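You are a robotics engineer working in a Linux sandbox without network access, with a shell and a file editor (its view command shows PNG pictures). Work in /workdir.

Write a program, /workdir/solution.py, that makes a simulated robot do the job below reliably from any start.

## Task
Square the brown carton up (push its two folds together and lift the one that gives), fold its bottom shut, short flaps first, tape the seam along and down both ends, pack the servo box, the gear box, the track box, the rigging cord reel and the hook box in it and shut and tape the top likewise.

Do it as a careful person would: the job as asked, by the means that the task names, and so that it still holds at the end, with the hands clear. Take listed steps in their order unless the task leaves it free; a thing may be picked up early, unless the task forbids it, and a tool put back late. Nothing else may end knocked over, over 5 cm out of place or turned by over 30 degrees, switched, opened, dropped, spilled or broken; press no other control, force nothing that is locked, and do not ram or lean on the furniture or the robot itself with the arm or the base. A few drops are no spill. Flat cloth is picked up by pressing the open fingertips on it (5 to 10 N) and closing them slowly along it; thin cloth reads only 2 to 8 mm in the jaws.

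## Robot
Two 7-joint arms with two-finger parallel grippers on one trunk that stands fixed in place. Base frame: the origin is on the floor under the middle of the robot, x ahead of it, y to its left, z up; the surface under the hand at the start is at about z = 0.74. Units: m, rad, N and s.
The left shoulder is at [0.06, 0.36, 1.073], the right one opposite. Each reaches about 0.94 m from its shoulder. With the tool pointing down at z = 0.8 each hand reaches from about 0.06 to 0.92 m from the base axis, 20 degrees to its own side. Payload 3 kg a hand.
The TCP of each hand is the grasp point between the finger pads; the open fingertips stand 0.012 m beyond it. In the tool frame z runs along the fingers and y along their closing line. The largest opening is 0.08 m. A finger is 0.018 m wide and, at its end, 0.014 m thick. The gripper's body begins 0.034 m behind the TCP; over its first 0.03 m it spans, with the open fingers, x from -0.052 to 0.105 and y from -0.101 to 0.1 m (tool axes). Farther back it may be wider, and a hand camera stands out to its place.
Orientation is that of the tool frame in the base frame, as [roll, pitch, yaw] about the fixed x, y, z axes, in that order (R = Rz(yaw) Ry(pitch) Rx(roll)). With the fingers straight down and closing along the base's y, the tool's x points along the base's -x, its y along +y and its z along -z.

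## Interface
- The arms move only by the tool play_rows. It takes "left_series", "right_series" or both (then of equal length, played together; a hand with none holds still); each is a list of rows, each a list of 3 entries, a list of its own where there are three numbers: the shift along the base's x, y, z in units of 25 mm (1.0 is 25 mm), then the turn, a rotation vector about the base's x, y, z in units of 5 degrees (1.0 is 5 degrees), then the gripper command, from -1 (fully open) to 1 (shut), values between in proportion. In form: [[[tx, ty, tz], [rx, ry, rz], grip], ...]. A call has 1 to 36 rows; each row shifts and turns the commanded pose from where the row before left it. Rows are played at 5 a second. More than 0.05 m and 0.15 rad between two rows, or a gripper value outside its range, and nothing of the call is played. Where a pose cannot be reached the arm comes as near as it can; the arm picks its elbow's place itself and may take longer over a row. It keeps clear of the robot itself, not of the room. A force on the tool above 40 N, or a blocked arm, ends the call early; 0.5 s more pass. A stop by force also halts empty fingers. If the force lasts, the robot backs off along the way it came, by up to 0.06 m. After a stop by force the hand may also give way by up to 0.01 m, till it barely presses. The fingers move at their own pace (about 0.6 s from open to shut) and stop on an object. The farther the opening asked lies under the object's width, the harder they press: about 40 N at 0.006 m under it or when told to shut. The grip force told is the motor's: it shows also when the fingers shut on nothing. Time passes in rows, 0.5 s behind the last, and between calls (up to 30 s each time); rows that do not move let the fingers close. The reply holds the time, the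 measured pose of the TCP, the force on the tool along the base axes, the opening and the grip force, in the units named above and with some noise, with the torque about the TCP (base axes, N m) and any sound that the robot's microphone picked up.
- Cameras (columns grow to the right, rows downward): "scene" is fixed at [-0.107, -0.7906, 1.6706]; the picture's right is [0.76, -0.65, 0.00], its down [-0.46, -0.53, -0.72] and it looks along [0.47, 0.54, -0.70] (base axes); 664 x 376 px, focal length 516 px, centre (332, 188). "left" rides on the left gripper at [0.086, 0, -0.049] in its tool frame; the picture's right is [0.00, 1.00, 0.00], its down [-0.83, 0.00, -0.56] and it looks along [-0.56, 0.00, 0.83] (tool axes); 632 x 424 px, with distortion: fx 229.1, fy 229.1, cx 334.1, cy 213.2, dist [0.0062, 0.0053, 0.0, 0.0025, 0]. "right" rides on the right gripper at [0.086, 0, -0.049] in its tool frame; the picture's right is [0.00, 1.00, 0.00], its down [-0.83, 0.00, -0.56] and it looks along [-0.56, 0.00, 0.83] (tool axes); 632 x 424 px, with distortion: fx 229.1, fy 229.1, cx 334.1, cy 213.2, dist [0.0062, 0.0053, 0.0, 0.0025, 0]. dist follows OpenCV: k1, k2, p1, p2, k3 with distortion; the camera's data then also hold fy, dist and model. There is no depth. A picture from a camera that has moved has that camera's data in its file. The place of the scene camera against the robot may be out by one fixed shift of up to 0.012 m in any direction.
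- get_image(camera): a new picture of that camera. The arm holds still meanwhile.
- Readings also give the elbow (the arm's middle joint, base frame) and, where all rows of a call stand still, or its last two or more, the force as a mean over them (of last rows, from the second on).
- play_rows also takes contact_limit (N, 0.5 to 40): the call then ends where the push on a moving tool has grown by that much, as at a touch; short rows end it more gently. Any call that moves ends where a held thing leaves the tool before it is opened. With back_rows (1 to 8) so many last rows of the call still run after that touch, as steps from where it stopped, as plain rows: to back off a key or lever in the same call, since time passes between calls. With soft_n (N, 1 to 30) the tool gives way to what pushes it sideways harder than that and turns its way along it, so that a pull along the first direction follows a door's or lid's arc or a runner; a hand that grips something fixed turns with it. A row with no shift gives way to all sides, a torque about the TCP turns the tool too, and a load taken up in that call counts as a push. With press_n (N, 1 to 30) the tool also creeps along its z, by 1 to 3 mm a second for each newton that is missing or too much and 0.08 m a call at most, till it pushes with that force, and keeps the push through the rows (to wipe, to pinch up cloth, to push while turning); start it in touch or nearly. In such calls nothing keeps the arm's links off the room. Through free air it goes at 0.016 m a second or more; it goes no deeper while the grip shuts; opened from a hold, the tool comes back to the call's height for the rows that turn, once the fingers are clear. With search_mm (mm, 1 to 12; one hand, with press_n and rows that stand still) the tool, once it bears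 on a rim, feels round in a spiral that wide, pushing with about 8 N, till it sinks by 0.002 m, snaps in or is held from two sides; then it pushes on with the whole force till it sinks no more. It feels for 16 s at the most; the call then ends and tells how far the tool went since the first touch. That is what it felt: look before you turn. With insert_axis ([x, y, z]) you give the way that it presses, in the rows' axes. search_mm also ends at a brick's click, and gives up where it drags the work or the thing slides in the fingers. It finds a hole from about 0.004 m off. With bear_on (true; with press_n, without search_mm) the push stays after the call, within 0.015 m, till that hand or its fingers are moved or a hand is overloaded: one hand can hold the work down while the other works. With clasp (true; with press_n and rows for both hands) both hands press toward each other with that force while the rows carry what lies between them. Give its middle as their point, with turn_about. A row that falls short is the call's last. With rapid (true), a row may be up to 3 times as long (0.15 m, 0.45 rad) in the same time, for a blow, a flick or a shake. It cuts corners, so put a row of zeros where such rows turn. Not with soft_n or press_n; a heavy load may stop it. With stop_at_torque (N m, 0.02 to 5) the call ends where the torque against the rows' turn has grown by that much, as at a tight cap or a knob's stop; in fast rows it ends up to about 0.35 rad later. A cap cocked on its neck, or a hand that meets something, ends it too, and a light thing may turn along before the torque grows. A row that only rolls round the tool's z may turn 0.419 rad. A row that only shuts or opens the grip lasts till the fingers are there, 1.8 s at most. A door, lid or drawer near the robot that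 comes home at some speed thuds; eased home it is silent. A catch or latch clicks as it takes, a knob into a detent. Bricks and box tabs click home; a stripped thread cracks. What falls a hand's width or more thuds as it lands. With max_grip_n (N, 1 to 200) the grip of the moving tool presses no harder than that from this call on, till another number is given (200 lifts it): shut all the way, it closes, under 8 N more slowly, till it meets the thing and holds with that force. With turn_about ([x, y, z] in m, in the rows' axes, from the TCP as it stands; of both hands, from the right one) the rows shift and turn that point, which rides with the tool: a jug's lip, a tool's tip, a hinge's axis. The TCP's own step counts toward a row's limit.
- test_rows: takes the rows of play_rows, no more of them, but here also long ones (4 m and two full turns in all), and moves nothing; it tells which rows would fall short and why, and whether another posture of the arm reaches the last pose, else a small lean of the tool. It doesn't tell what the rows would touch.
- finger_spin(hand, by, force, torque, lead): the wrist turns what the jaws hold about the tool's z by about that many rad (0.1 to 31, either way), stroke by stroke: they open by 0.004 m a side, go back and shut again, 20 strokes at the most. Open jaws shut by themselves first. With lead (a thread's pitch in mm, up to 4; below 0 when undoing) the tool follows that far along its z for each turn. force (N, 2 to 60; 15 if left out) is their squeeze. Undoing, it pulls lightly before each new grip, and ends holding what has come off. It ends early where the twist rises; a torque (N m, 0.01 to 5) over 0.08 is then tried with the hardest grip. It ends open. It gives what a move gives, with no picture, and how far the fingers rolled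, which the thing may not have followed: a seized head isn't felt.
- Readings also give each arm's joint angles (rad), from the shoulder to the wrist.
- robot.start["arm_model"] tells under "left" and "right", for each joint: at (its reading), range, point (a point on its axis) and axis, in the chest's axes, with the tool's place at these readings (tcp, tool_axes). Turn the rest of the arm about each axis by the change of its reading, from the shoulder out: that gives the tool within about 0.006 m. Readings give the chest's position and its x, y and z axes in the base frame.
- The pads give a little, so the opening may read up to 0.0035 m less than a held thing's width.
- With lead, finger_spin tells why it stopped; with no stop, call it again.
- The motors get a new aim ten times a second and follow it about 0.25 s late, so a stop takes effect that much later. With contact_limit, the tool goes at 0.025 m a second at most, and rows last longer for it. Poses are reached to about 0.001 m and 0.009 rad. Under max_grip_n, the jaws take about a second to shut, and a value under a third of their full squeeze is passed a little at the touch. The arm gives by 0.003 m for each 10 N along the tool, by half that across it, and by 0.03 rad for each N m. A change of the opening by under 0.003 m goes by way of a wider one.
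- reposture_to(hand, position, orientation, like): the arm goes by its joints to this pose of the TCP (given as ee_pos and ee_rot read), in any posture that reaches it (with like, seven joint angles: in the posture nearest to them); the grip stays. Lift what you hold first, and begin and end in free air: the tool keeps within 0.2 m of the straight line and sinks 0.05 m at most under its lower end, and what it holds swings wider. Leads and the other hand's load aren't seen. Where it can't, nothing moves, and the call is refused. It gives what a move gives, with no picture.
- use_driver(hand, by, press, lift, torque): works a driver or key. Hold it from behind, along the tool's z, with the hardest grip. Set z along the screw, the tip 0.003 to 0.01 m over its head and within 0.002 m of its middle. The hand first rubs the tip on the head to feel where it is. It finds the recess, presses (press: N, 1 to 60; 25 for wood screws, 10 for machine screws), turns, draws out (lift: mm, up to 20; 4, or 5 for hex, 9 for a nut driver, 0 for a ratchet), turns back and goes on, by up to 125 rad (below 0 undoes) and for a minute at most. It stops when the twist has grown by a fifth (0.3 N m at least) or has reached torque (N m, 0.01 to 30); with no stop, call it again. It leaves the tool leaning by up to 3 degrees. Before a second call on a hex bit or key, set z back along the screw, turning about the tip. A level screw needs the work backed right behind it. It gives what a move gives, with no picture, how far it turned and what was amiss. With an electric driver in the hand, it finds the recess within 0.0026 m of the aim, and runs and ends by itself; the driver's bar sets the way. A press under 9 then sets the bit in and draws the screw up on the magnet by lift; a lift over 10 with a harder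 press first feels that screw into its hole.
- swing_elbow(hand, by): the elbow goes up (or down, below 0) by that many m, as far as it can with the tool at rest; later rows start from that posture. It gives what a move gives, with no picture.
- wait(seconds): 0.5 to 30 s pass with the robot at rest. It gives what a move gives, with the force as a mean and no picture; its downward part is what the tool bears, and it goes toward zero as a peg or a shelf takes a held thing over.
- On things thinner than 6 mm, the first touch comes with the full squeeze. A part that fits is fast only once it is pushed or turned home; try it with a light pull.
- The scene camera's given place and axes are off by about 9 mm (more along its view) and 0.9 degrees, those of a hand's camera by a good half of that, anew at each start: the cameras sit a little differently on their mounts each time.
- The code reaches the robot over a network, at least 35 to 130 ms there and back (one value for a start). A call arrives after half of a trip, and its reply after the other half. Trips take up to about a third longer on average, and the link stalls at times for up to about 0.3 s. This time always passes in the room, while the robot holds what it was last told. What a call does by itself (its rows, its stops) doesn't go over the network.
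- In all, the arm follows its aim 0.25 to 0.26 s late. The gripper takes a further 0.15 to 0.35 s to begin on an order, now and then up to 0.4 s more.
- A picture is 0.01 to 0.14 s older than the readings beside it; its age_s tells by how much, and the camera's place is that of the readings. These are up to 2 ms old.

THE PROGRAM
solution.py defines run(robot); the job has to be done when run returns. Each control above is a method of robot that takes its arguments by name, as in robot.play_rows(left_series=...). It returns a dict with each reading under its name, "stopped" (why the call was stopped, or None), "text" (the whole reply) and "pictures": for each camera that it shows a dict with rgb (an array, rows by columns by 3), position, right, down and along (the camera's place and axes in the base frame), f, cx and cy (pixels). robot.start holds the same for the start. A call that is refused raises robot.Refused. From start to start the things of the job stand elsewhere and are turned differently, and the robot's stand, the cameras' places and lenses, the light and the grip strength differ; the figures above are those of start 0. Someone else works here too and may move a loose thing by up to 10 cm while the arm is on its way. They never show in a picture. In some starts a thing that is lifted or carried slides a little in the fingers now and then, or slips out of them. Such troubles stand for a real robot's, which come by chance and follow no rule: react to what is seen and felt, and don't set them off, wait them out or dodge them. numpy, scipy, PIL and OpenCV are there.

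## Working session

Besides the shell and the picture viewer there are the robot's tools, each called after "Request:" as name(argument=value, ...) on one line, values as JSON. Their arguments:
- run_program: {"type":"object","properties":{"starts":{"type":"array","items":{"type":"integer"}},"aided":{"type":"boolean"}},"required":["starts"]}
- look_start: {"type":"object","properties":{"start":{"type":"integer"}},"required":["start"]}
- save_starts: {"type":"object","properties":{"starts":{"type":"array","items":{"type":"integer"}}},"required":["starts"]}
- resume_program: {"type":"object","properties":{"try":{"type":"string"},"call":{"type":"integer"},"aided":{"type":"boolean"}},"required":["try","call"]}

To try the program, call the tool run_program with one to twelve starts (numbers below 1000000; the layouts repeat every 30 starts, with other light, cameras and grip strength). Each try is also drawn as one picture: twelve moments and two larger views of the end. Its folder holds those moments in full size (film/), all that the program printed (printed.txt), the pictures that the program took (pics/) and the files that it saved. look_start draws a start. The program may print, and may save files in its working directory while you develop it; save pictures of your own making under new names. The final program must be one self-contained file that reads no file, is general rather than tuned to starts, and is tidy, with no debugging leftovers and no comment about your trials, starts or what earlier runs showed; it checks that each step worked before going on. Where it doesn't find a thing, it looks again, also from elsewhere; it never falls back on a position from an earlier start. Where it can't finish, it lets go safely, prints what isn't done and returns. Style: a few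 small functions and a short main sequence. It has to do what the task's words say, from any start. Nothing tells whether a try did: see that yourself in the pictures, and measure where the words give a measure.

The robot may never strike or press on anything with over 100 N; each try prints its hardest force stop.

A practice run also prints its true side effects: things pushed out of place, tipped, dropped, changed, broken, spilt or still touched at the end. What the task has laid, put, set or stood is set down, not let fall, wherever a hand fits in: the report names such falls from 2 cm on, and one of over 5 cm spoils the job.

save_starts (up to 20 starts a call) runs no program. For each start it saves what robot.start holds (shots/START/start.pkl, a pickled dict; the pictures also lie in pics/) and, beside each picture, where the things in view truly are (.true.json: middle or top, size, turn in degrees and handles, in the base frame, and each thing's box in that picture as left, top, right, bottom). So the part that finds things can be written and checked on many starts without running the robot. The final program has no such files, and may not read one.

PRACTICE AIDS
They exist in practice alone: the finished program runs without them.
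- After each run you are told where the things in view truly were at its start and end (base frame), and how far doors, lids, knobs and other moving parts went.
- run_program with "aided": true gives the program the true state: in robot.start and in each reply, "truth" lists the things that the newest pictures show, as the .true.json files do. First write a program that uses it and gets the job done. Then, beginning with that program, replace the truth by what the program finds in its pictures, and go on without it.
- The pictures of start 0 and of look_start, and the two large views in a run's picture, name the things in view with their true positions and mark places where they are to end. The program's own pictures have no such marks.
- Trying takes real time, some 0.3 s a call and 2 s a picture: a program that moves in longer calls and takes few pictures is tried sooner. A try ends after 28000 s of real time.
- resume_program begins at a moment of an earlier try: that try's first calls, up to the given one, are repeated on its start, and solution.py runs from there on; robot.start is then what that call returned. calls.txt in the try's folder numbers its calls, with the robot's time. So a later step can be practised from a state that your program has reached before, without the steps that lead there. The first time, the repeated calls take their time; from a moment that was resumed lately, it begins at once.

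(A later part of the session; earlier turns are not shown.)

```bash
cd /workdir && ls && wc -l src/*.py && cat mk.sh mt.sh && cat t_draw.py
```

```text
bx.py
dbg.py
drift.py
dry.py
dryjob.py
dshow.py
e1.py
e2.py
e3.py
e4.py
e5.py
e5h.py
e6.py
ed.py
fitik.py
fl.py
geo.py
gn.py
ik.py
lay.py
lay2.py
lib0.py
lib1.py
lm.py
looks.py
mk.sh
mont.py
mt.sh
p.sh
pics
reg.py
runs
s1.py
s2.py
s3.py
scan.py
shots
sm.py
solution.py
sq.py
src
src_v1
src_v2
src_v3
src_v4
src_v5
srch.py
start0
t.py
t1.py
t2.py
t3.py
t_cm.py
t_creep.py
t_draw.py
t_drift.py
t_ends.py
t_far.py
t_in.py
t_in2.py
t_in3.py
t_long.py
t_rip.py
t_tape.py
t_wall.py
t_wb.py
t_wb2.py
tg.py
tp.py
tq.py
tr.py
ts.py
tv.py
tw.py
tz.py
v
vc.py
vd.py
vd2.py
vf.py
vg.py
vh.py
vis.py
vo.py
vt.py
vw.py
vx.py
  215 src/a_core.py
  105 src/b1_cam.py
  149 src/b2_find.py
   69 src/b3_eyes.py
  420 src/c_job.py
  138 src/d_main.py
   60 src/dbg.py
 1156 total
#!/bin/bash
# mk.sh [resume dict]
cd /workdir/src; (cat a_core.py dbg.py b[0-9]_*.py c_job.py d_main.py; echo "RESUME=${1:-None}") > /workdir/solution.py
#!/bin/bash
cd /workdir; ./mk.sh; cat $1 >> solution.py
def run(robot):
    job=Job(robot); R=dict(cal=[[1.6,-1.8,-1.6,5.2,0.7,1.1],[-4.3,1.5,-1.,4.6,4.2,6.6]],foot=(.654,-.175),carton=(.479,-.13,UPRIGHT,0,'open'),step=0)
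    globals()['RESUME']=R; dbg_steps(job,[]); job.change=lambda *a: None
    job.pack()
```

```bash
cd /workdir && cat src/a_core.py src/dbg.py src/b1_cam.py
```

```text
"""Erects a carton, tapes its bottom, packs five goods in it and tapes its top."""
from collections import namedtuple
from contextlib import suppress
from itertools import combinations

import cv2
import numpy as np
from scipy.optimize import least_squares
from scipy.spatial.transform import Rotation

X, Y, Z = np.eye(3)
HANDS = ('left', 'right')
SHOULDER = {'left': (0.06, 0.36, 0), 'right': (0.06, -0.36, 0)}
PARKING = {'left': (0.57, 0.2, 1.12), 'right': (0.57, -0.45, 1.12)}
TIP = 0.012                                    # fingertips beyond the TCP
CAMERA = np.array([0.086, 0, -0.049])          # in the tool frame
DROOP = Rotation.from_euler('y', -20.5, degrees=True).as_matrix()   # the tool in the axes of the tape gun it holds
ROLLER = np.array([-0.1805, -0.032, -0.001]) @ DROOP                # the gun's roller in the tool frame
TABLE = 0.74
BOARD = TABLE + 0.006
HALF_LENGTH, HALF_WIDTH, HALF_HEIGHT = 0.1, 0.07, 0.0475
UPRIGHT = TABLE + HALF_HEIGHT                  # height of the carton's middle on its bottom
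UPTURNED = TABLE + 0.116                       # and on its open top flaps

COLOURS = {'red': (3, 14, 0.4), 'yellow': (43, 9, 0.65), 'green': (140, 25, 0.27), 'blue': (216, 13, 0.42),
           'purple': (268, 22, 0.3)}           # hue, its tolerance, least saturation

Thing = namedtuple('Thing', 'middle along')    # along is the level direction of its length
Carton = namedtuple('Carton', 'middle along state')
Good = namedtuple('Good', 'name colour size slot')

GOODS = (Good('servo box', 'blue', (0.062, 0.044, 0.026), (0.003, -0.031)),
         Good('gear box', 'red', (0.056, 0.05, 0.024), (0.004, 0.033)),
         Good('track box', 'green', (0.084, 0.036, 0.028), (0.052, 0)),
         Good('rigging cord reel', 'yellow', (0.044, 0.044, 0.028), (-0.048, 0.037)),
         Good('hook box', 'purple', (0.07, 0.034, 0.03), (-0.05, -0.026)))


class Trouble(Exception):
    """A step did not go as it should."""


def require(condition, complaint):
    if not condition:
        raise Trouble(complaint)


# ---------------------------------------------------------------- geometry

def vec(*values):
    return np.array(values, float)


def unit(v):
    return v / np.linalg.norm(v)


def level(p, z=0):
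    return vec(p[0], p[1], z)


def apart(p, q):
    return np.linalg.norm(level(p) - level(q))


def sind(degrees):
    return np.sin(np.radians(degrees))


def cosd(degrees):
    return np.cos(np.radians(degrees))


def rot(axis, degrees):
    return Rotation.from_rotvec(unit(axis) * np.radians(degrees)).as_matrix()


def heading(degrees):
    return vec(cosd(degrees), sind(degrees), 0)


def bearing(v):
    return np.degrees(np.arctan2(v[1], v[0]))


def left_of(v):
    return np.cross(Z, v)


def frame(z, x):
    """Tool orientation with the fingers along z and the camera on the side of x."""
    z = unit(z)
    x = unit(x - z * (x @ z))
    return np.column_stack([x, np.cross(z, x), z])


DOWN = frame(-Z, -X)


def jaws(opening):
    return max(-1.0, 1 - opening / 0.04)


def shifted(pose, by):
    return (pose[0] + by, *pose[1:])


# ---------------------------------------------------------------- motion

class Arms:
    """Moves the hands through waypoints (position, orientation, grip); None keeps a value."""

    def __init__(self, robot):
        self.robot, self.now, self.heard = robot, robot.start, ''
        self.grip = {h: jaws(self.opening(h)) for h in HANDS}
        self.aim, self.adrift = {}, set()
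        self.aim_here(*HANDS)

    def aim_here(self, *hands):
        """Where the commanded pose is not known, the measured one stands in for it till the hand is next parked."""
        self.aim.update({h: self.pose(h) for h in hands})
        self.adrift.update(hands)

    def pose(self, hand):
        return vec(*self.now[hand + '_ee_pos']), Rotation.from_euler('xyz', self.now[hand + '_ee_rot']).as_matrix()

    def force(self, hand):
        return vec(*self.now.get(hand + '_mean force', self.now[hand + '_force']))

    def torque(self, hand):
        return vec(*self.now[hand + '_wrist_torque'])

    def opening(self, hand):
        return self.now[hand + '_opening']

    def clamping(self):
        """The force with which the hands press toward each other."""
        return (self.force('left') - self.force('right')) @ unit(self.pose('left')[0] - self.pose('right')[0]) / 2

    def by(self, hand, shift):
        return (self.aim[hand][0] + shift,)

    def rows(self, ways, step, turn):
        series = {h: [] for h in ways}
        for i in range(max(map(len, ways.values()))):
            legs = {}
            for hand, way in ways.items():
                old = (*self.aim[hand], self.grip[hand])
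                given = (*(way[i] if i < len(way) else ()), None, None, None)
                p, R, self.grip[hand] = (o if g is None else g for o, g in zip(old, given))
                legs[hand] = p - old[0], Rotation.from_matrix(R @ old[1].T).as_rotvec()
                self.aim[hand] = p, R
            count = int(max(max(np.linalg.norm(s) / step, np.linalg.norm(t) / turn) for s, t in legs.values())) + 1
            for hand, (s, t) in legs.items():
                row = [(s / count / 0.025).tolist(), (np.degrees(t) / count / 5).tolist(), float(self.grip[hand])]
                series[hand] += [row] * count
        return series

    def move(self, left=None, right=None, step=0.04, turn=0.14, still=0, **options):
        ways = {h: way + [()] * still for h, way in zip(HANDS, (left, right)) if way}
        series = self.rows(ways, step, turn)
        for i in range(0, len(series[next(iter(ways))]), 36):
            self.now = self.robot.play_rows(**{h + '_series': s[i:i + 36] for h, s in series.items()}, **options)
            self.heard += ''.join(line for line in self.now['text'].splitlines() if line.startswith('heard'))
            dbg_move(self)
            if self.now['stopped']:
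                break
        short = [h for h in ways if np.linalg.norm(self.pose(h)[0] - self.aim[h][0]) > 0.02]
        if short or self.now['stopped'] or 'press_n' in options:
            self.aim_here(*ways)
        require(not self.now['stopped'], self.now['stopped'])
        require(not short or 'press_n' in options, 'a hand fell short')

    def one(self, hand, way, **options):
        self.move(**{hand: way}, **options)

    def pairs(self, way, **options):
        left, right = zip(*way)
        self.move(list(left), list(right), **options)

    def squeeze(self, hand, grip, force=200):
        self.one(hand, [(None, None, grip)], still=4, max_grip_n=force)

    def spread(self, distance):
        away = unit(level(self.aim['left'][0] - self.aim['right'][0])) * distance
        self.move([self.by('left', away)], [self.by('right', -away)], step=0.01)

    def wait(self, seconds):
        self.now = self.robot.wait(seconds=seconds)

    def park(self, *hands):
        """Straight up, then out to the hand's own side."""
        ways = {h: [(level(self.aim[h][0], max(self.aim[h][0][2], 1.06)),), (vec(*PARKING[h]), DOWN)]
                for h in hands or HANDS}
        self.move(**ways)
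        for hand in ways:
            self.set_elbow(hand, 0.1)

    def retreat(self):
        """After a mishap: frees what is clamped between the hands and parks them."""
        self.wait(0.5)
        self.aim_here(*HANDS)
        if self.clamping() > 3:
            self.spread(0.025)
        self.park()

    def set_elbow(self, hand, swivel):
        """Gives the parked arm a known posture and aim; a greater swivel keeps the elbow up as the hand reaches across."""
        if hand in self.adrift or abs(self.now[hand + '_joint angles'][0] - swivel) > 0.15:
            self.now = self.robot.reposture_to(hand=hand, position=list(PARKING[hand]), orientation=[np.pi, 0, np.pi],
                                               like=[swivel, -0.05, 0.3 - swivel, 2.05, 0, 1.15, 0.3])
            self.aim[hand] = vec(*PARKING[hand]), DOWN
            self.adrift.discard(hand)
            dbg_move(self, True)

import pickle
np.set_printoptions(precision=4, suppress=True, linewidth=160)
_log=open('log.txt','w'); _trace=open('trace.pkl','wb'); _S=dict(seen={},heard=0)
def log(*a): print(*a,file=_log,flush=True)
def truth(r): return {t['name'].replace('brown carton ',''): t for t in r.get('truth', [])}
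def flaps(T): return ' '.join('%s=%.0f'%(n[0]+n.split()[1][0].upper(),t['now']) for n,t in sorted(T.items()) if 'now' in t and abs(t['now'])>3 and abs(t['now']-90)>1.5)
def dbg_things(arms,T):
    for n,t in T.items():
        if 'now' in t or 'centre' not in t: continue
        c=vec(*t['centre']); near=min(np.linalg.norm(arms.pose(h)[0]-c) for h in HANDS)<(.24 if n=='brown carton' else .09)
        old=_S['seen'].get(n); _S['seen'][n]=c,near
        if old and np.linalg.norm(c-old[0])>.008 and not near and not old[1]: log('  MOVED t=%.0f'%arms.now['time'],n,old[0],c)
def dbg_move(arms,joints=False):
    _S['sounds']=(_S.get('sounds','')+''.join(l for l in arms.now['text'].splitlines() if l.startswith('heard')))[-80:]
    pickle.dump({k:v for k,v in arms.now.items() if k not in('pictures',)},_trace); _trace.flush()
    dbg_things(arms,truth(arms.now))
    if arms.now['left_elbow'][1]>_S.get('wall',.6)-.12: log('  ELBOW t=%.0f'%arms.now['time'],arms.now['left_elbow'])
    if joints: log('  posture t=%.0f'%arms.now['time'],*(np.round(arms.now[h+'_joint angles'][:3],2) for h in HANDS))
    extra=[l[:200] for l in arms.now['text'].split('\n') if not l.startswith(('time','left_','right_','chest','left joints','right joints','stops so','heard: rip'))]
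    if extra or arms.now['stopped']: log('  TXT t=%.0f'%arms.now['time'],extra)
def dbg(arms,tag,show=False):
    T=truth(arms.now); c=T.get('brown carton',{})
    log('[%s] t=%.0f'%(tag,arms.now['time']),c.get('centre',''),c.get('yaw',''),c.get('tilt',''),flaps(T) if show else T.get('right wall',{}).get('now',''),'L',arms.force('left').round(0),'R',arms.force('right').round(0))
def dbg_frame(top,ahead,side): _S['top'],_S['F']=top,np.column_stack([ahead,side,Z])
def dbg_tape(arms,tag):
    F=_S['F']; h=_S.pop('sounds','')
    log('   ',tag,((roller_at(arms.pose('right'))-_S['top'])@F*1000).round(1),'F',(arms.force('right')@F+Z*4.2).round(0),'T %.2f'%(arms.torque('right')@F[:,1]),arms.opening('right'),h.replace('heard:',''))
def true_pose(T,kind,c0,u0):
    if kind in CARTON:
        t=T['brown carton']; u=heading(t['yaw']); c=vec(*t['centre'])
        if kind=='tube' and 'back wall' in T: c=vec(*T['back wall']['centre'])*.7+c*.3
        if kind not in('flat','tube'):
            if 'inside' in T: c=vec(*T['inside']['top'])
            else: c=min((c+s*np.cross(Z,u)*.0715 for s in(1,-1)),key=lambda q:np.linalg.norm((q-c0)[:2]))
    else:
        t=T[{'tape gun':'red tape gun'}.get(kind,kind)]; u=heading(t['yaw']); c=vec(*t['centre'])
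        if 'reel' in kind: u=u0
        if kind=='leaflet': u=np.cross(u*np.sign(u[1]),Z); c=c-u*.0965
    return c,u*np.sign(u@u0)
dbg_log=log
_S['scores']=[]; _S['n']=0
def dbg_score(*a): _S['scores'].append(' '.join(x if isinstance(x,str) else '%.2f'%x for x in a if x is not False))
def dbg_picture(eyes,hand,reply):
    _S['T']=truth(reply); dbg_things(eyes.arms,_S['T']); _S['n']+=1; _S['scores'].clear(); _S['hand']=hand
    pickle.dump(dict(kind='',hand=hand,T=_S['T'],error=eyes.errors.get(hand),time=eyes.arms.now['time'],tool=eyes.arms.pose(hand),pic={k:(cv2.imencode('.png',v)[1] if k=='rgb' else v) for k,v in reply['pictures'][hand].items()}),open('look%02d.pkl'%_S['n'],'wb'))
def dbg_found(eyes,name,found):
    e=''; kind=getattr(found,'state',name)
    if found and name=='leaflet': _S['wall']=found.middle[1]+.815
    if found:
        try: c,u=true_pose(_S['T'],kind,*found[:2]); e='err %.1f %.1f %.1f'%((found.middle-c)@u*1000,(found.middle-c)@left_of(u)*1000,bearing(rot(Z,-bearing(u))@found.along))
        except KeyError: pass
    log('LOOK%d t=%.0f'%(_S['n'],eyes.arms.now['time']),_S['hand'][0],kind,found and '%.3f %.3f %.0f'%(*found.middle[:2],bearing(found.along)),e,'|',', '.join(_S['scores']),flaps(_S['T']) if kind in('tube','half','roof','taped') else '')
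def dbg_steps(job,steps):
    if not RESUME: return steps
    job.eyes.errors={h:vec(*e)/1000 for h,e in zip(HANDS,RESUME['cal'])}; job.eyes.gains={h:np.ones(3) for h in HANDS}; job.foot=foot=vec(*RESUME['foot'],TABLE)
    job.spot=vec(np.clip(0.485,foot[0]-0.255,foot[0]-0.17),foot[1]+0.045,TABLE); job.gun=Thing(foot+vec(-0.19,-0.29,0.035),X); job.board=Thing(level(foot+vec(-0.21,0.315,0),BOARD),Y)
    x,y,z,a,state=RESUME['carton']; job.arms.park(); job.carton=job.eyes.carton('right',Carton(vec(x,y,z),heading(a),state))
    return steps[RESUME['step']:]


# ---------------------------------------------------------------- pictures

View = namedtuple('View', 'rgb position axes lens dist')


def view_of(picture, error):
    """The picture with its camera shifted and turned by error, in the camera's own axes."""
    axes = np.column_stack([picture[k] for k in ('right', 'down', 'along')])
    lens = np.array([[picture['f'], 0, picture['cx']], [0, picture['fy'], picture['cy']], [0, 0, 1]])
    return View(picture['rgb'], picture['position'] + axes @ error[:3],
                axes @ Rotation.from_rotvec(error[3:]).as_matrix(), lens, vec(*picture['dist']))


def pixels(view, points):
    x, y, z = np.moveaxis((points - view.position) @ view.axes, -1, 0)
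    x, y = (np.clip(v / np.maximum(z, 1e-3), -3, 3) for v in (x, y))
    k1, k2, p1, p2, k3 = view.dist
    r2 = x * x + y * y
    k = 1 + r2 * (k1 + r2 * (k2 + r2 * k3))
    x, y = x * k + 2 * p1 * x * y + p2 * (r2 + 2 * x * x), y * k + 2 * p2 * x * y + p1 * (r2 + 2 * y * y)
    return np.stack([x, y, np.ones_like(x)], -1) @ view.lens[:2].T


def rays(view, places):
    flat = cv2.undistortPoints(np.float64(places).reshape(-1, 1, 2), view.lens, view.dist)[:, 0]
    return np.column_stack([flat, np.ones(len(flat))]) @ view.axes.T


def colours(view, points):
    """What the picture shows at a two-dimensional array of points."""
    return cv2.remap(view.rgb, np.float32(pixels(view, points)), None, cv2.INTER_LINEAR, borderMode=cv2.BORDER_REPLICATE)


def grid(middle, along, reach, pitch):
    """A level square of points; its rows run along, its columns to the left."""
    ticks = np.arange(-round(reach / pitch), round(reach / pitch) + 1) * pitch
    return middle + ticks[:, None, None] * along + ticks[:, None] * left_of(along)


def on_level(view, places, z):
    ways = rays(view, places)
    return view.position + ways * (z - view.position[2]) / ways[:, 2:]


def in_sight(view, points):
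    """Whether the points lie in the picture, clear of the fingers at its lower edge."""
    x, y = np.moveaxis(pixels(view, points) / view.rgb.shape[1::-1], -1, 0)
    return (x > 0.01) & (x < 0.99) & (y > 0.01) & (y < 0.99) & ((y < 0.67) | (np.abs(x - 0.52) < 0.15))


def peak(scores):
    """Row and column of the highest score, between the cells."""
    at = np.unravel_index(np.argmax(scores[1:-1, 1:-1]), np.subtract(scores.shape, 2))
    around = scores[at[0]:at[0] + 3, at[1]:at[1] + 3]
    return vec(*(i + 1 + (c - a) / (4 * b - 2 * a - 2 * c + 1e-9) for i, (a, b, c) in zip(at, (around[:, 1], around[1]))))


def matches(a, b, ground, half, search):
    """Pixels in two views that show the same patches of the table; half and search are in cells of ground."""
    grey_a, grey_b = (cv2.cvtColor(colours(v, ground), cv2.COLOR_RGB2GRAY) for v in (a, b))
    edge = half + search
    both = cv2.erode(np.uint8(in_sight(a, ground) & in_sight(b, ground)), np.ones((2 * edge, 2 * edge)), borderValue=0)
    corners = cv2.goodFeaturesToTrack(grey_a, 600, 0.003, 9, mask=both, blockSize=7)
    found = []
    for j, i in [] if corners is None else np.int32(corners[:, 0]):
        scores = cv2.matchTemplate(grey_b[i - edge:i + edge + 1, j - edge:j + edge + 1],
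                                   grey_a[i - half:i + half + 1, j - half:j + half + 1], cv2.TM_CCOEFF_NORMED)
        if scores.max() > 0.85 and np.ptp(np.argwhere(scores > scores.max() - 0.06), axis=0).max() < 5:
            found.append((ground[i, j], ground[i, j] + level(peak(scores) - search) * 0.001))
    found = np.reshape(found, (-1, 2, 3))
    return pixels(a, found[:, 0]), pixels(b, found[:, 1])


def colour_gains(pictures):
    """The gains that take out a camera's colour cast, by the table's wood."""
    r, g, b = np.log(np.concatenate([cv2.blur(picture['rgb'], (4, 4)).reshape(-1, 3) for picture in pictures]) + 4.0).T
    wood = (r - b > 0.15) & (np.abs(g - b - 0.45) < 0.35) & (r - g < 0.45) & (g > np.log(70)) & (r < np.log(252))
    require(wood.mean() > 0.05, 'too little of the table shows to set the colours by')
    return np.exp([0.19 - np.median((r - g)[wood]), 0, np.median((g - b)[wood]) - 0.325])


def mount_error(pictures, target):
    """How the camera sits on its mount: the error that makes its views of the table agree."""

    def misses(error):
        out = [error / vec(4, 4, 7, 7, 7, 7) * 0.4]
        for a, b, places_a, places_b in pairs:
            if len(places_a):
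                a, b = view_of(a, error), view_of(b, error)
                gap = on_level(a, places_a, TABLE) - on_level(b, places_b, TABLE)
                parallax = rays(a, places_a) / rays(a, places_a)[:, 2:] - rays(b, places_b) / rays(b, places_b)[:, 2:]
                size = np.linalg.norm(parallax, axis=1)
                out += [np.cross(gap, parallax)[:, 2] / size, np.sum(gap * parallax, 1) / size / np.hypot(1, 4 * size)]
        return np.concatenate(out) * 1000

    ground, error = grid(level(target, TABLE), X, 0.33, 0.001), np.zeros(6)
    for half, search, scale in ((12, 20, 1.5), (9, 7, 0.5), (9, 5, 0.3)):
        pairs = [(a, b, *matches(view_of(a, error), view_of(b, error), ground, half, search))
                 for a, b in combinations(pictures, 2)]
        error = least_squares(misses, error, loss='cauchy', f_scale=scale, x_scale=0.005).x
    dbg_log('CAL', (error * 1000).round(1), np.sum(np.abs(misses(error)) < 0.6), len(misses(error)))
    require(np.sum(np.abs(misses(error)) < 0.6) > 150, 'too little of the table shows to set the camera by')
    return error
```

```bash
cd /workdir && cat src/b2_find.py src/b3_eyes.py src/d_main.py
```

```text
# ---------------------------------------------------------------- finding things in a picture

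def mirrored(edges, *mirrors):
    edges = np.array(edges)
    for mirror in mirrors or (X, Y):
        edges = np.concatenate([edges, edges[:, ::-1] * (1 - 2 * mirror)])
    return edges


def polygon(corners):
    return list(zip(corners, corners[1:]))


# The edges that show from above, as (along, across, up) from a thing's middle, with the thing to their left.
LONG_RIM = (0.098, 0.0725, 0.116), (0, 0.0725, 0.116)
LONG_CREASE = (0.098, 0.0725, 0.0475), (0, 0.0725, 0.0475)
CARTON = {
    'flat': mirrored(polygon([(0.0995, 0, 0.006), (0.0995, 0.115, 0.007), (-0.2395, 0.115, 0.009), (-0.2395, 0, 0.006)])
                     + [((-0.0345, 0.114, 0.012), (-0.0345, 0.049, 0.012)), ((-0.0405, 0.049, 0.012), (-0.0405, 0.114, 0.012))], Y),
    'tube': mirrored(polygon([(0.0995, 0, 0.146), (0.0995, 0.116, 0.146), (0, 0.116, 0.146)])),
    'open': mirrored([LONG_RIM, ((0.1025, 0, 0.1125), (0.1025, 0.066, 0.1125))]),
    'half': mirrored([LONG_RIM, ((0.098, 0.0715, 0.05), (0.098, 0.0715, 0.116)), ((0.1015, 0, 0.044), (0.1015, 0.064, 0.044)),
                      ((0.0325, 0.064, 0.053), (0.0325, 0, 0.053))]),
    'roof': mirrored([LONG_CREASE, ((0.098, 0.024, 0.093), (0.098, 0.07, 0.049)), ((0.031, 0.015, 0.047), (0.031, 0, 0.047))]),
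    'taped': mirrored([LONG_CREASE, ((0.1, 0, 0.0475), (0.1, 0.068, 0.0475))])}
LEAFLET = mirrored(polygon([(0.05, 0.21, 0.087), (0, 0.21, 0), (0, 0, 0)]), Y)
GUN = np.array(polygon([vec(0.035, 0.009, 0.029) + heading(a) * 0.038 for a in range(0, 361, 30)])
               + polygon([(-0.046, -0.004, 0.008), (-0.159, -0.004, 0.008), (-0.159, -0.028, 0.008), (-0.046, -0.028, 0.008)]))


def hsv(rgb):
    return cv2.split(cv2.cvtColor(cv2.GaussianBlur(np.float32(rgb) / 255, (0, 0), 1), cv2.COLOR_RGB2HSV))


def colour_mask(rgb, colour):
    hue, saturation, value = hsv(rgb)
    if colour == 'white':
        return (saturation < 0.3) & (value > 0.7 * np.percentile(value[saturation < 0.3], 97))
    middle, width, least = COLOURS[colour]
    glaring = np.maximum(1, value / 0.45)
    return (np.abs((hue - middle + 180) % 360 - 180) < width) & (saturation * glaring > least) & (value > 0.07)


def card_mask(rgb):
    """Card is a slightly redder brown than the table's wood."""
    r, g, b = cv2.split(np.log(cv2.GaussianBlur(np.float32(rgb), (0, 0), 1.3) + 4))
    redness, brown = r - g - 0.4 * (g - b), (r - b > 0.33) & (r - g > 0.1)
    redness -= np.percentile(redness[brown & (g - b < 0.7)], 30)
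    return brown * np.clip(redness / 0.022 - 0.35, 0, 1) * (redness < 0.3)


def edge_steps(view, outline, poses, spread, samples):
    """The step in colour and that in the mask across each short piece of the outline, in each pose (x, y, z, bearing)."""
    marks = []
    for a, b in outline:
        pieces = max(1, round(np.linalg.norm(b - a) / 0.035))
        line = a + (b - a) * (np.arange(pieces * samples)[:, None] + 0.5) / (pieces * samples)
        inward = unit(left_of(b - a)) if apart(a, b) else -X * np.sign(a[0])
        marks += np.split(line[:, None] + np.outer((spread, -spread), inward), pieces)
    turns = Rotation.from_euler('z', -poses[:, 3:], degrees=True).as_matrix()
    seen = colours(view, poses[:, None, :3] + np.reshape(marks, (-1, 3)) @ turns).reshape(len(poses), -1, samples, 2, 4)
    steps = (seen[..., 0, :] - seen[..., 1, :]).mean(2)
    return np.log1p(np.linalg.norm(steps[..., :3] * (1, 3, 2), axis=-1) / 3), steps[..., 3]


def fit_outline(view, mask, outline, guess):
    """The best place for the outline near the guess, and how well it shows there (0 to 2)."""
    pose = vec(*guess.middle, bearing(guess.along))
    layers = np.dstack([cv2.cvtColor(np.float32(view.rgb) / 255, cv2.COLOR_RGB2Lab), np.float32(mask)])
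    view = view._replace(rgb=cv2.GaussianBlur(layers, (0, 0), 1))
    for step, count, spread, samples, weight in ((0.005, 26, 0.005, 2, 5), (0.001, 6, 0.0025, 6, 1), (0.0003, 4, 0.002, 10, 0)):
        ticks = np.arange(-count, count + 1) * step
        shifts = np.array([(x, y, 0, 0) for x in ticks for y in ticks])
        tried = [pose + shifts + (0, 0, 0, turn) for turn in ticks * 700 if abs(turn) < 46]
        scores = [np.dot((1, weight), np.mean(edge_steps(view, outline, p, spread, samples), -1)) for p in tried]
        pose = np.concatenate(tried)[np.argmax(scores)]
    colour, masked = edge_steps(view, outline, pose[None], 0.004, 10)
    return Thing(pose[:3], heading(pose[3])), masked.mean() + np.mean((colour > 1.2) | (masked > 0.4))


def find_outline(view, colour, outline, guess):
    thing, score = fit_outline(view, colour_mask(view.rgb, colour), outline, guess)
    dbg_score(colour, score)
    return thing if score > 1.2 else None


def taped_share(view, carton):
    """How much of the seam is covered by tape, which is a stronger colour than the card beside it or else glares."""
    points = grid(carton.middle + Z * HALF_HEIGHT, carton.along, 0.09, 0.005)
    _, saturation, value = hsv(colours(view, points))
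    seam, beside = [16, 17, 19, 20], [7, 11, 25, 29]
    stronger, brighter = (layer[:, seam].min(1) / layer[:, beside].mean(1) for layer in (saturation, value))
    lit = value[:, beside[::3]].mean(1) > 0.6 * np.percentile(view.rgb.max(2), 85) / 255
    return np.mean(lit & (((stronger > 1.15) & (brighter > 0.6)) | (brighter > 1.12)))


def find_carton(view, guesses):
    """The guess (a Carton) that fits the picture best, moved to where it shows."""
    best, least = None, 1.1
    for guess in guesses:
        thing, score = fit_outline(view, card_mask(view.rgb), CARTON[guess.state], guess)
        dbg_score(guess.state, score, guess.state == 'taped' and taped_share(view, thing))
        if guess.state == 'taped':
            score += 0.5 if taped_share(view, thing) > 0.5 else -1
        if score > least:
            best, least = Carton(*thing, guess.state), score
    return best


def blobs(layers, bridge):
    """The outlines of what shows in both layers, with gaps from glare and lettering bridged."""
    a, b = (cv2.morphologyEx(np.uint8(layer), cv2.MORPH_CLOSE, np.ones((bridge, bridge))) for layer in layers)
    return cv2.findContours(cv2.morphologyEx(a & b, cv2.MORPH_OPEN, np.ones((3, 3))), cv2.RETR_EXTERNAL, cv2.CHAIN_APPROX_SIMPLE)[0]


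def find_block(view, colour, size, near, reach):
    """A block of this colour and about this size within reach of near: where its colour shows both at its foot and its top."""
    ground = grid(level(near, BOARD), X, reach, 0.001)
    layers = [colour_mask(colours(view, ground + Z * up), colour) for up in (0, size[2])]
    best, least = None, np.inf
    for blob in (*blobs(layers, 7), *blobs(layers, 25)):
        corners = cv2.boxPoints(cv2.minAreaRect(blob))[:, ::-1] * 0.001
        short, long = sorted((level(corners[1] - corners[0]), level(corners[2] - corners[1])), key=np.linalg.norm)
        length, width = np.linalg.norm(long), np.linalg.norm(short)
        if size[0] - 0.018 < length < size[0] + 0.02 and size[2] - 0.008 < width < size[1] + 0.015:
            misfit = abs(length - size[0]) + abs(width - size[1]) + 0.1 * (1 - cv2.contourArea(blob) / length / width / 1e6)
            if misfit < least:
                along = max((long, short), key=lambda side: abs(unit(side)[1])) if size[0] < 1.2 * size[1] else long
                best, least = Thing(ground[0, 0] + level(corners.mean(0)), unit(along)), misfit
    return best


def find_disc(view, size, near, reach):
    """The flange of a standing reel: an evenly pale ring round a dark hole."""
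    ground = grid(level(near, BOARD + size[2]), X, reach, 0.001)
    pale = np.float32(colours(view, ground).min(2)) + 8
    radius = np.hypot(*np.mgrid[-17:18, -17:18])
    ring, hole = np.uint8((radius > 10) & (radius < 17)), np.exp(-(radius / 3) ** 2)
    scores = np.log(cv2.erode(pale, ring, borderValue=8) / cv2.filter2D(pale, -1, hole / hole.sum()))
    dbg_score('disc', scores.max())
    return Thing(ground[0, 0] + level(peak(scores)) * 0.001, Y) if scores.max() > 0.52 else None


def find_good(view, good, near, reach):
    found = find_disc(view, good.size, near, reach) if good.colour == 'yellow' else None
    found = found or find_block(view, good.colour, good.size, near, reach)
    return found and found._replace(along=found.along * np.sign(found.along @ heading(120)))


def overlook(outline, thing):
    """The point to look at, and the height over it from which the whole outline shows."""
    low, high = outline.min((0, 1)), outline.max((0, 1))
    return thing.middle + thing.along * (low[0] + high[0]) / 2 + Z * high[2], max(high - low) + 0.005


class Eyes:
    """Finds things with the hands' cameras."""

    VIEWPOINTS = ((0 * X, 0, 0), (0 * X, 25, 0.06), (0 * X, -25, 0.1), (-0.15 * Y, 0, 0.1), (0.15 * Y, 0, 0.1),
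                  (-0.12 * X, 0, 0.1), (0.12 * X, 0, 0.1))    # shift, yaw, added height

    def __init__(self, arms):
        self.arms, self.errors, self.gains, self.view = arms, {}, {}, None

    def picture(self, hand):
        reply = self.arms.robot.get_image(camera=hand)
        dbg_picture(self, hand, reply)
        return reply['pictures'][hand]

    def glance(self, hand):
        view = view_of(self.picture(hand), self.errors[hand])
        self.view = view._replace(rgb=np.uint8(np.clip(view.rgb * self.gains[hand], 0, 255)))
        return self.view

    def hover(self, hand, target, height, yaw=0, lean=15):
        """Brings the camera over the target, or as near to that as the arm reaches with ease."""
        homeward = level(SHOULDER[hand] - target)
        camera = target + Z * height - heading(yaw) * height * sind(27 - lean)
        camera += unit(homeward) * 0.7 * max(0, np.linalg.norm(homeward) - 0.62)
        R = rot(Z, yaw) @ rot(Y, lean) @ DOWN
        self.arms.one(hand, [(camera - R @ CAMERA, R, 1 if self.arms.grip[hand] == 1 else -1)], still=2)

    def calibrate(self, hand, target):
        pictures = []
        for yaw, lean, height in ((-60, 10, 0.3), (0, 30, 0.3), (60, 10, 0.3), (0, 0, 0.36)):
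            self.hover(hand, target, height, yaw, lean)
            pictures.append(self.picture(hand))
        self.errors[hand], self.gains[hand] = mount_error(pictures, target), colour_gains(pictures)

    def search(self, hand, name, find, sight, guesses):
        """Looks from over each guess and then from round about; what shows off centre is looked at again."""
        for shift, yaw, higher in self.VIEWPOINTS:
            places = [guess._replace(middle=guess.middle + shift) for guess in guesses]
            for place in places:
                target, height = sight(place)
                self.hover(hand, target, height + higher, yaw)
                found = find(self.glance(hand), places)
                dbg_found(self, name, found)
                if found and apart(sight(found)[0], target) > 0.04:
                    self.hover(hand, *sight(found), yaw)
                    found = find(self.glance(hand), [found] + [other for other in places if other[2:] != found[2:]])
                    dbg_found(self, name, found)
                if found:
                    return found
        raise Trouble(f'the {name} is nowhere to be seen')

    def carton(self, hand, *guesses):
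        return self.search(hand, 'carton', find_carton, lambda carton: overlook(CARTON[carton.state], carton), guesses)

    def outlined(self, name, colour, outline, guess):
        return self.search('right', name, lambda view, places: find_outline(view, colour, outline, places[0]),
                           lambda thing: overlook(outline, thing), [guess])

    def good(self, good, guess):
        return self.search('left', good.name, lambda view, places: find_good(view, good, places[0].middle, 0.22),
                           lambda thing: (thing.middle, 0.26), [guess])


# ---------------------------------------------------------------- the job

class Job:
    """The steps of the job; each looks at what came of it and tries again where it has to."""

    def __init__(self, robot):
        self.arms = Arms(robot)
        self.eyes = Eyes(self.arms)
        self.mishaps = Trouble, robot.Refused
        self.carton = self.foot = self.spot = self.board = self.gun = self.gun_home = None

    def attempt(self, act, *arguments):
        try:
            act(*arguments)
            return True
        except self.mishaps as mishap:
            print('Mishap:', mishap)
            dbg(self.arms, 'MISHAP %s' % mishap, True)
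            self.arms.retreat()
            return False

    def survey(self):
        """The leaflet stands behind the middle of the work place: it tells where to look for the rest and where there is room."""
        self.arms.park()
        for hand, y in zip(HANDS, (0.1, -0.12)):
            require(any(self.attempt(self.eyes.calibrate, hand, vec(x, y, TABLE)) for x in (0.5, 0.44, 0.56)),
                    f'the {hand} camera cannot be set')
            self.arms.park(hand)
        foot = self.foot = self.eyes.outlined('leaflet', 'white', LEAFLET, Thing(vec(0.73, -0.2, TABLE), X)).middle
        self.spot = vec(np.clip(0.485, foot[0] - 0.255, foot[0] - 0.17), foot[1] + 0.045, TABLE)
        self.gun = Thing(foot + vec(-0.19, -0.29, 0.035), X)
        self.board = Thing(level(foot + vec(-0.21, 0.315, 0), BOARD), Y)
        self.carton = self.eyes.carton('right', Carton(foot + vec(-0.19, 0.085, 0), Y, 'flat'))

    def change(self, act, state, middle=None, along=None):
        """Has act bring the carton into this state, at this place if one is given."""
        for _ in range(5):
            before = self.carton
            goal = Carton(before.middle if middle is None else middle, before.along if along is None else along, state)
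            self.arms.park()
            smooth = self.attempt(act, self.arms, before, goal)
            self.arms.park()
            self.carton = self.eyes.carton('right', *((goal, before) if smooth else (before, goal)))
            if self.carton.state == state and (smooth or act in (square_up, upturn, turn_over)):
                return
        raise Trouble(f'five tries at making the carton "{state}" went wrong')

    def shift(self, place, along):
        for _ in range(3):
            if apart(self.carton.middle, place) > 0.015 or self.carton.along @ along < cosd(6):
                self.change(slide, self.carton.state, level(place, self.carton.middle[2]), along)

    def erect(self):
        self.change(square_up, 'tube', self.carton.middle - self.carton.along * 0.11)
        self.change(upturn, 'open', level(self.spot, UPTURNED), Y)

    def taping_place(self):
        """Far enough out, and turned far enough, for the right arm not to be cramped at the carton's near end."""
        room = np.interp(self.carton.middle[2], [UPRIGHT, UPTURNED], [0.166, 0.148])
        place = vec(np.clip(0.53, self.spot[0], self.foot[0] - room), self.spot[1] + 0.005, TABLE)
        return place, heading(np.interp(place[1], [-0.225, -0.085], [29, 37]))

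    def fold(self):
        self.shift(self.spot, Y)
        self.change(fold_short_flaps, 'half')
        self.shift(*self.taping_place())
        self.change(fold_long_flaps, 'roof')

    def use_gun(self, arms, carton, goal):
        try:
            if not holds_gun(arms):
                self.gun = self.eyes.outlined('tape gun', 'red', GUN, self.gun)
                take_gun(arms, self.eyes, self.gun)
                self.gun_home = self.gun_home or self.gun
                lift_gun(arms, self.gun)
            carton = self.eyes.carton('left', carton)
            require(holds_gun(arms), 'the tape gun has slipped')
            tape_seam(arms, carton)
        finally:
            home = self.gun_home or self.gun
            if return_gun(arms, home):
                self.gun, self.gun_home = home, None

    def tape(self):
        self.change(self.use_gun, 'taped')

    def fetch(self, good, waiting):
        place = self.eyes.good(good, self.board)
        others = [(other.size, find_good(self.eyes.view, other, place.middle, 0.15)) for other in waiting if other != good]
        others = [other for other in others if other[1]]
        lacking = room_lacking(place, self.carton)
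        crowded = 0 < lacking < 0.13
        if crowded:
            self.shift(self.carton.middle - Y * (lacking + 0.02), X)
            self.arms.park()
        try:
            for _ in range(3):
                if finger_room(good, place, others) < 0.002:
                    draw_clear(self.arms, good, place, others, self.board)
                    place = self.eyes.good(good, place)
            take_good(self.arms, self.eyes, good, place)
            if crowded:
                self.shift(self.spot, X)
                self.arms.park()
            put_in(self.arms, good, self.carton)
        except self.mishaps:
            put_back(self.arms, good, place)
            raise

    def pack(self):
        self.change(turn_over, 'open', level(self.spot, UPRIGHT), X)
        waiting, tried = list(GOODS), []
        while waiting:
            good = min(waiting, key=lambda good: tried.count(good) // 2)
            require(tried.count(good) < 6, 'left out: ' + ', '.join(good.name for good in waiting))
            tried.append(good)
            self.shift(self.spot, X)
            self.arms.park()
            released, before = self.attempt(self.fetch, good, waiting), self.carton
            self.arms.park()
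            self.carton = self.eyes.carton('right', before)
            seen = find_good(self.eyes.view, good, self.carton.middle, 0.11)
            dbg_log('INSIDE', good.name, released, seen and seen.middle - self.carton.middle)
            if seen or released and apart(before.middle, self.carton.middle) < 0.015:
                waiting.remove(good)


def run(robot):
    job = Job(robot)
    steps = [('finding the carton', job.survey), ('squaring it up', job.erect), ('folding its bottom', job.fold),
             ('taping its bottom', job.tape), ('packing it', job.pack), ('folding its top', job.fold),
             ('taping its top', job.tape)]
    steps = dbg_steps(job, steps)
    with suppress(*job.mishaps):
        while steps and job.attempt(steps[0][1]):
            steps.pop(0)
        job.arms.park()
    print('Not done: ' + ', '.join(name for name, _ in steps) if steps else 'The carton is packed and taped.')
```

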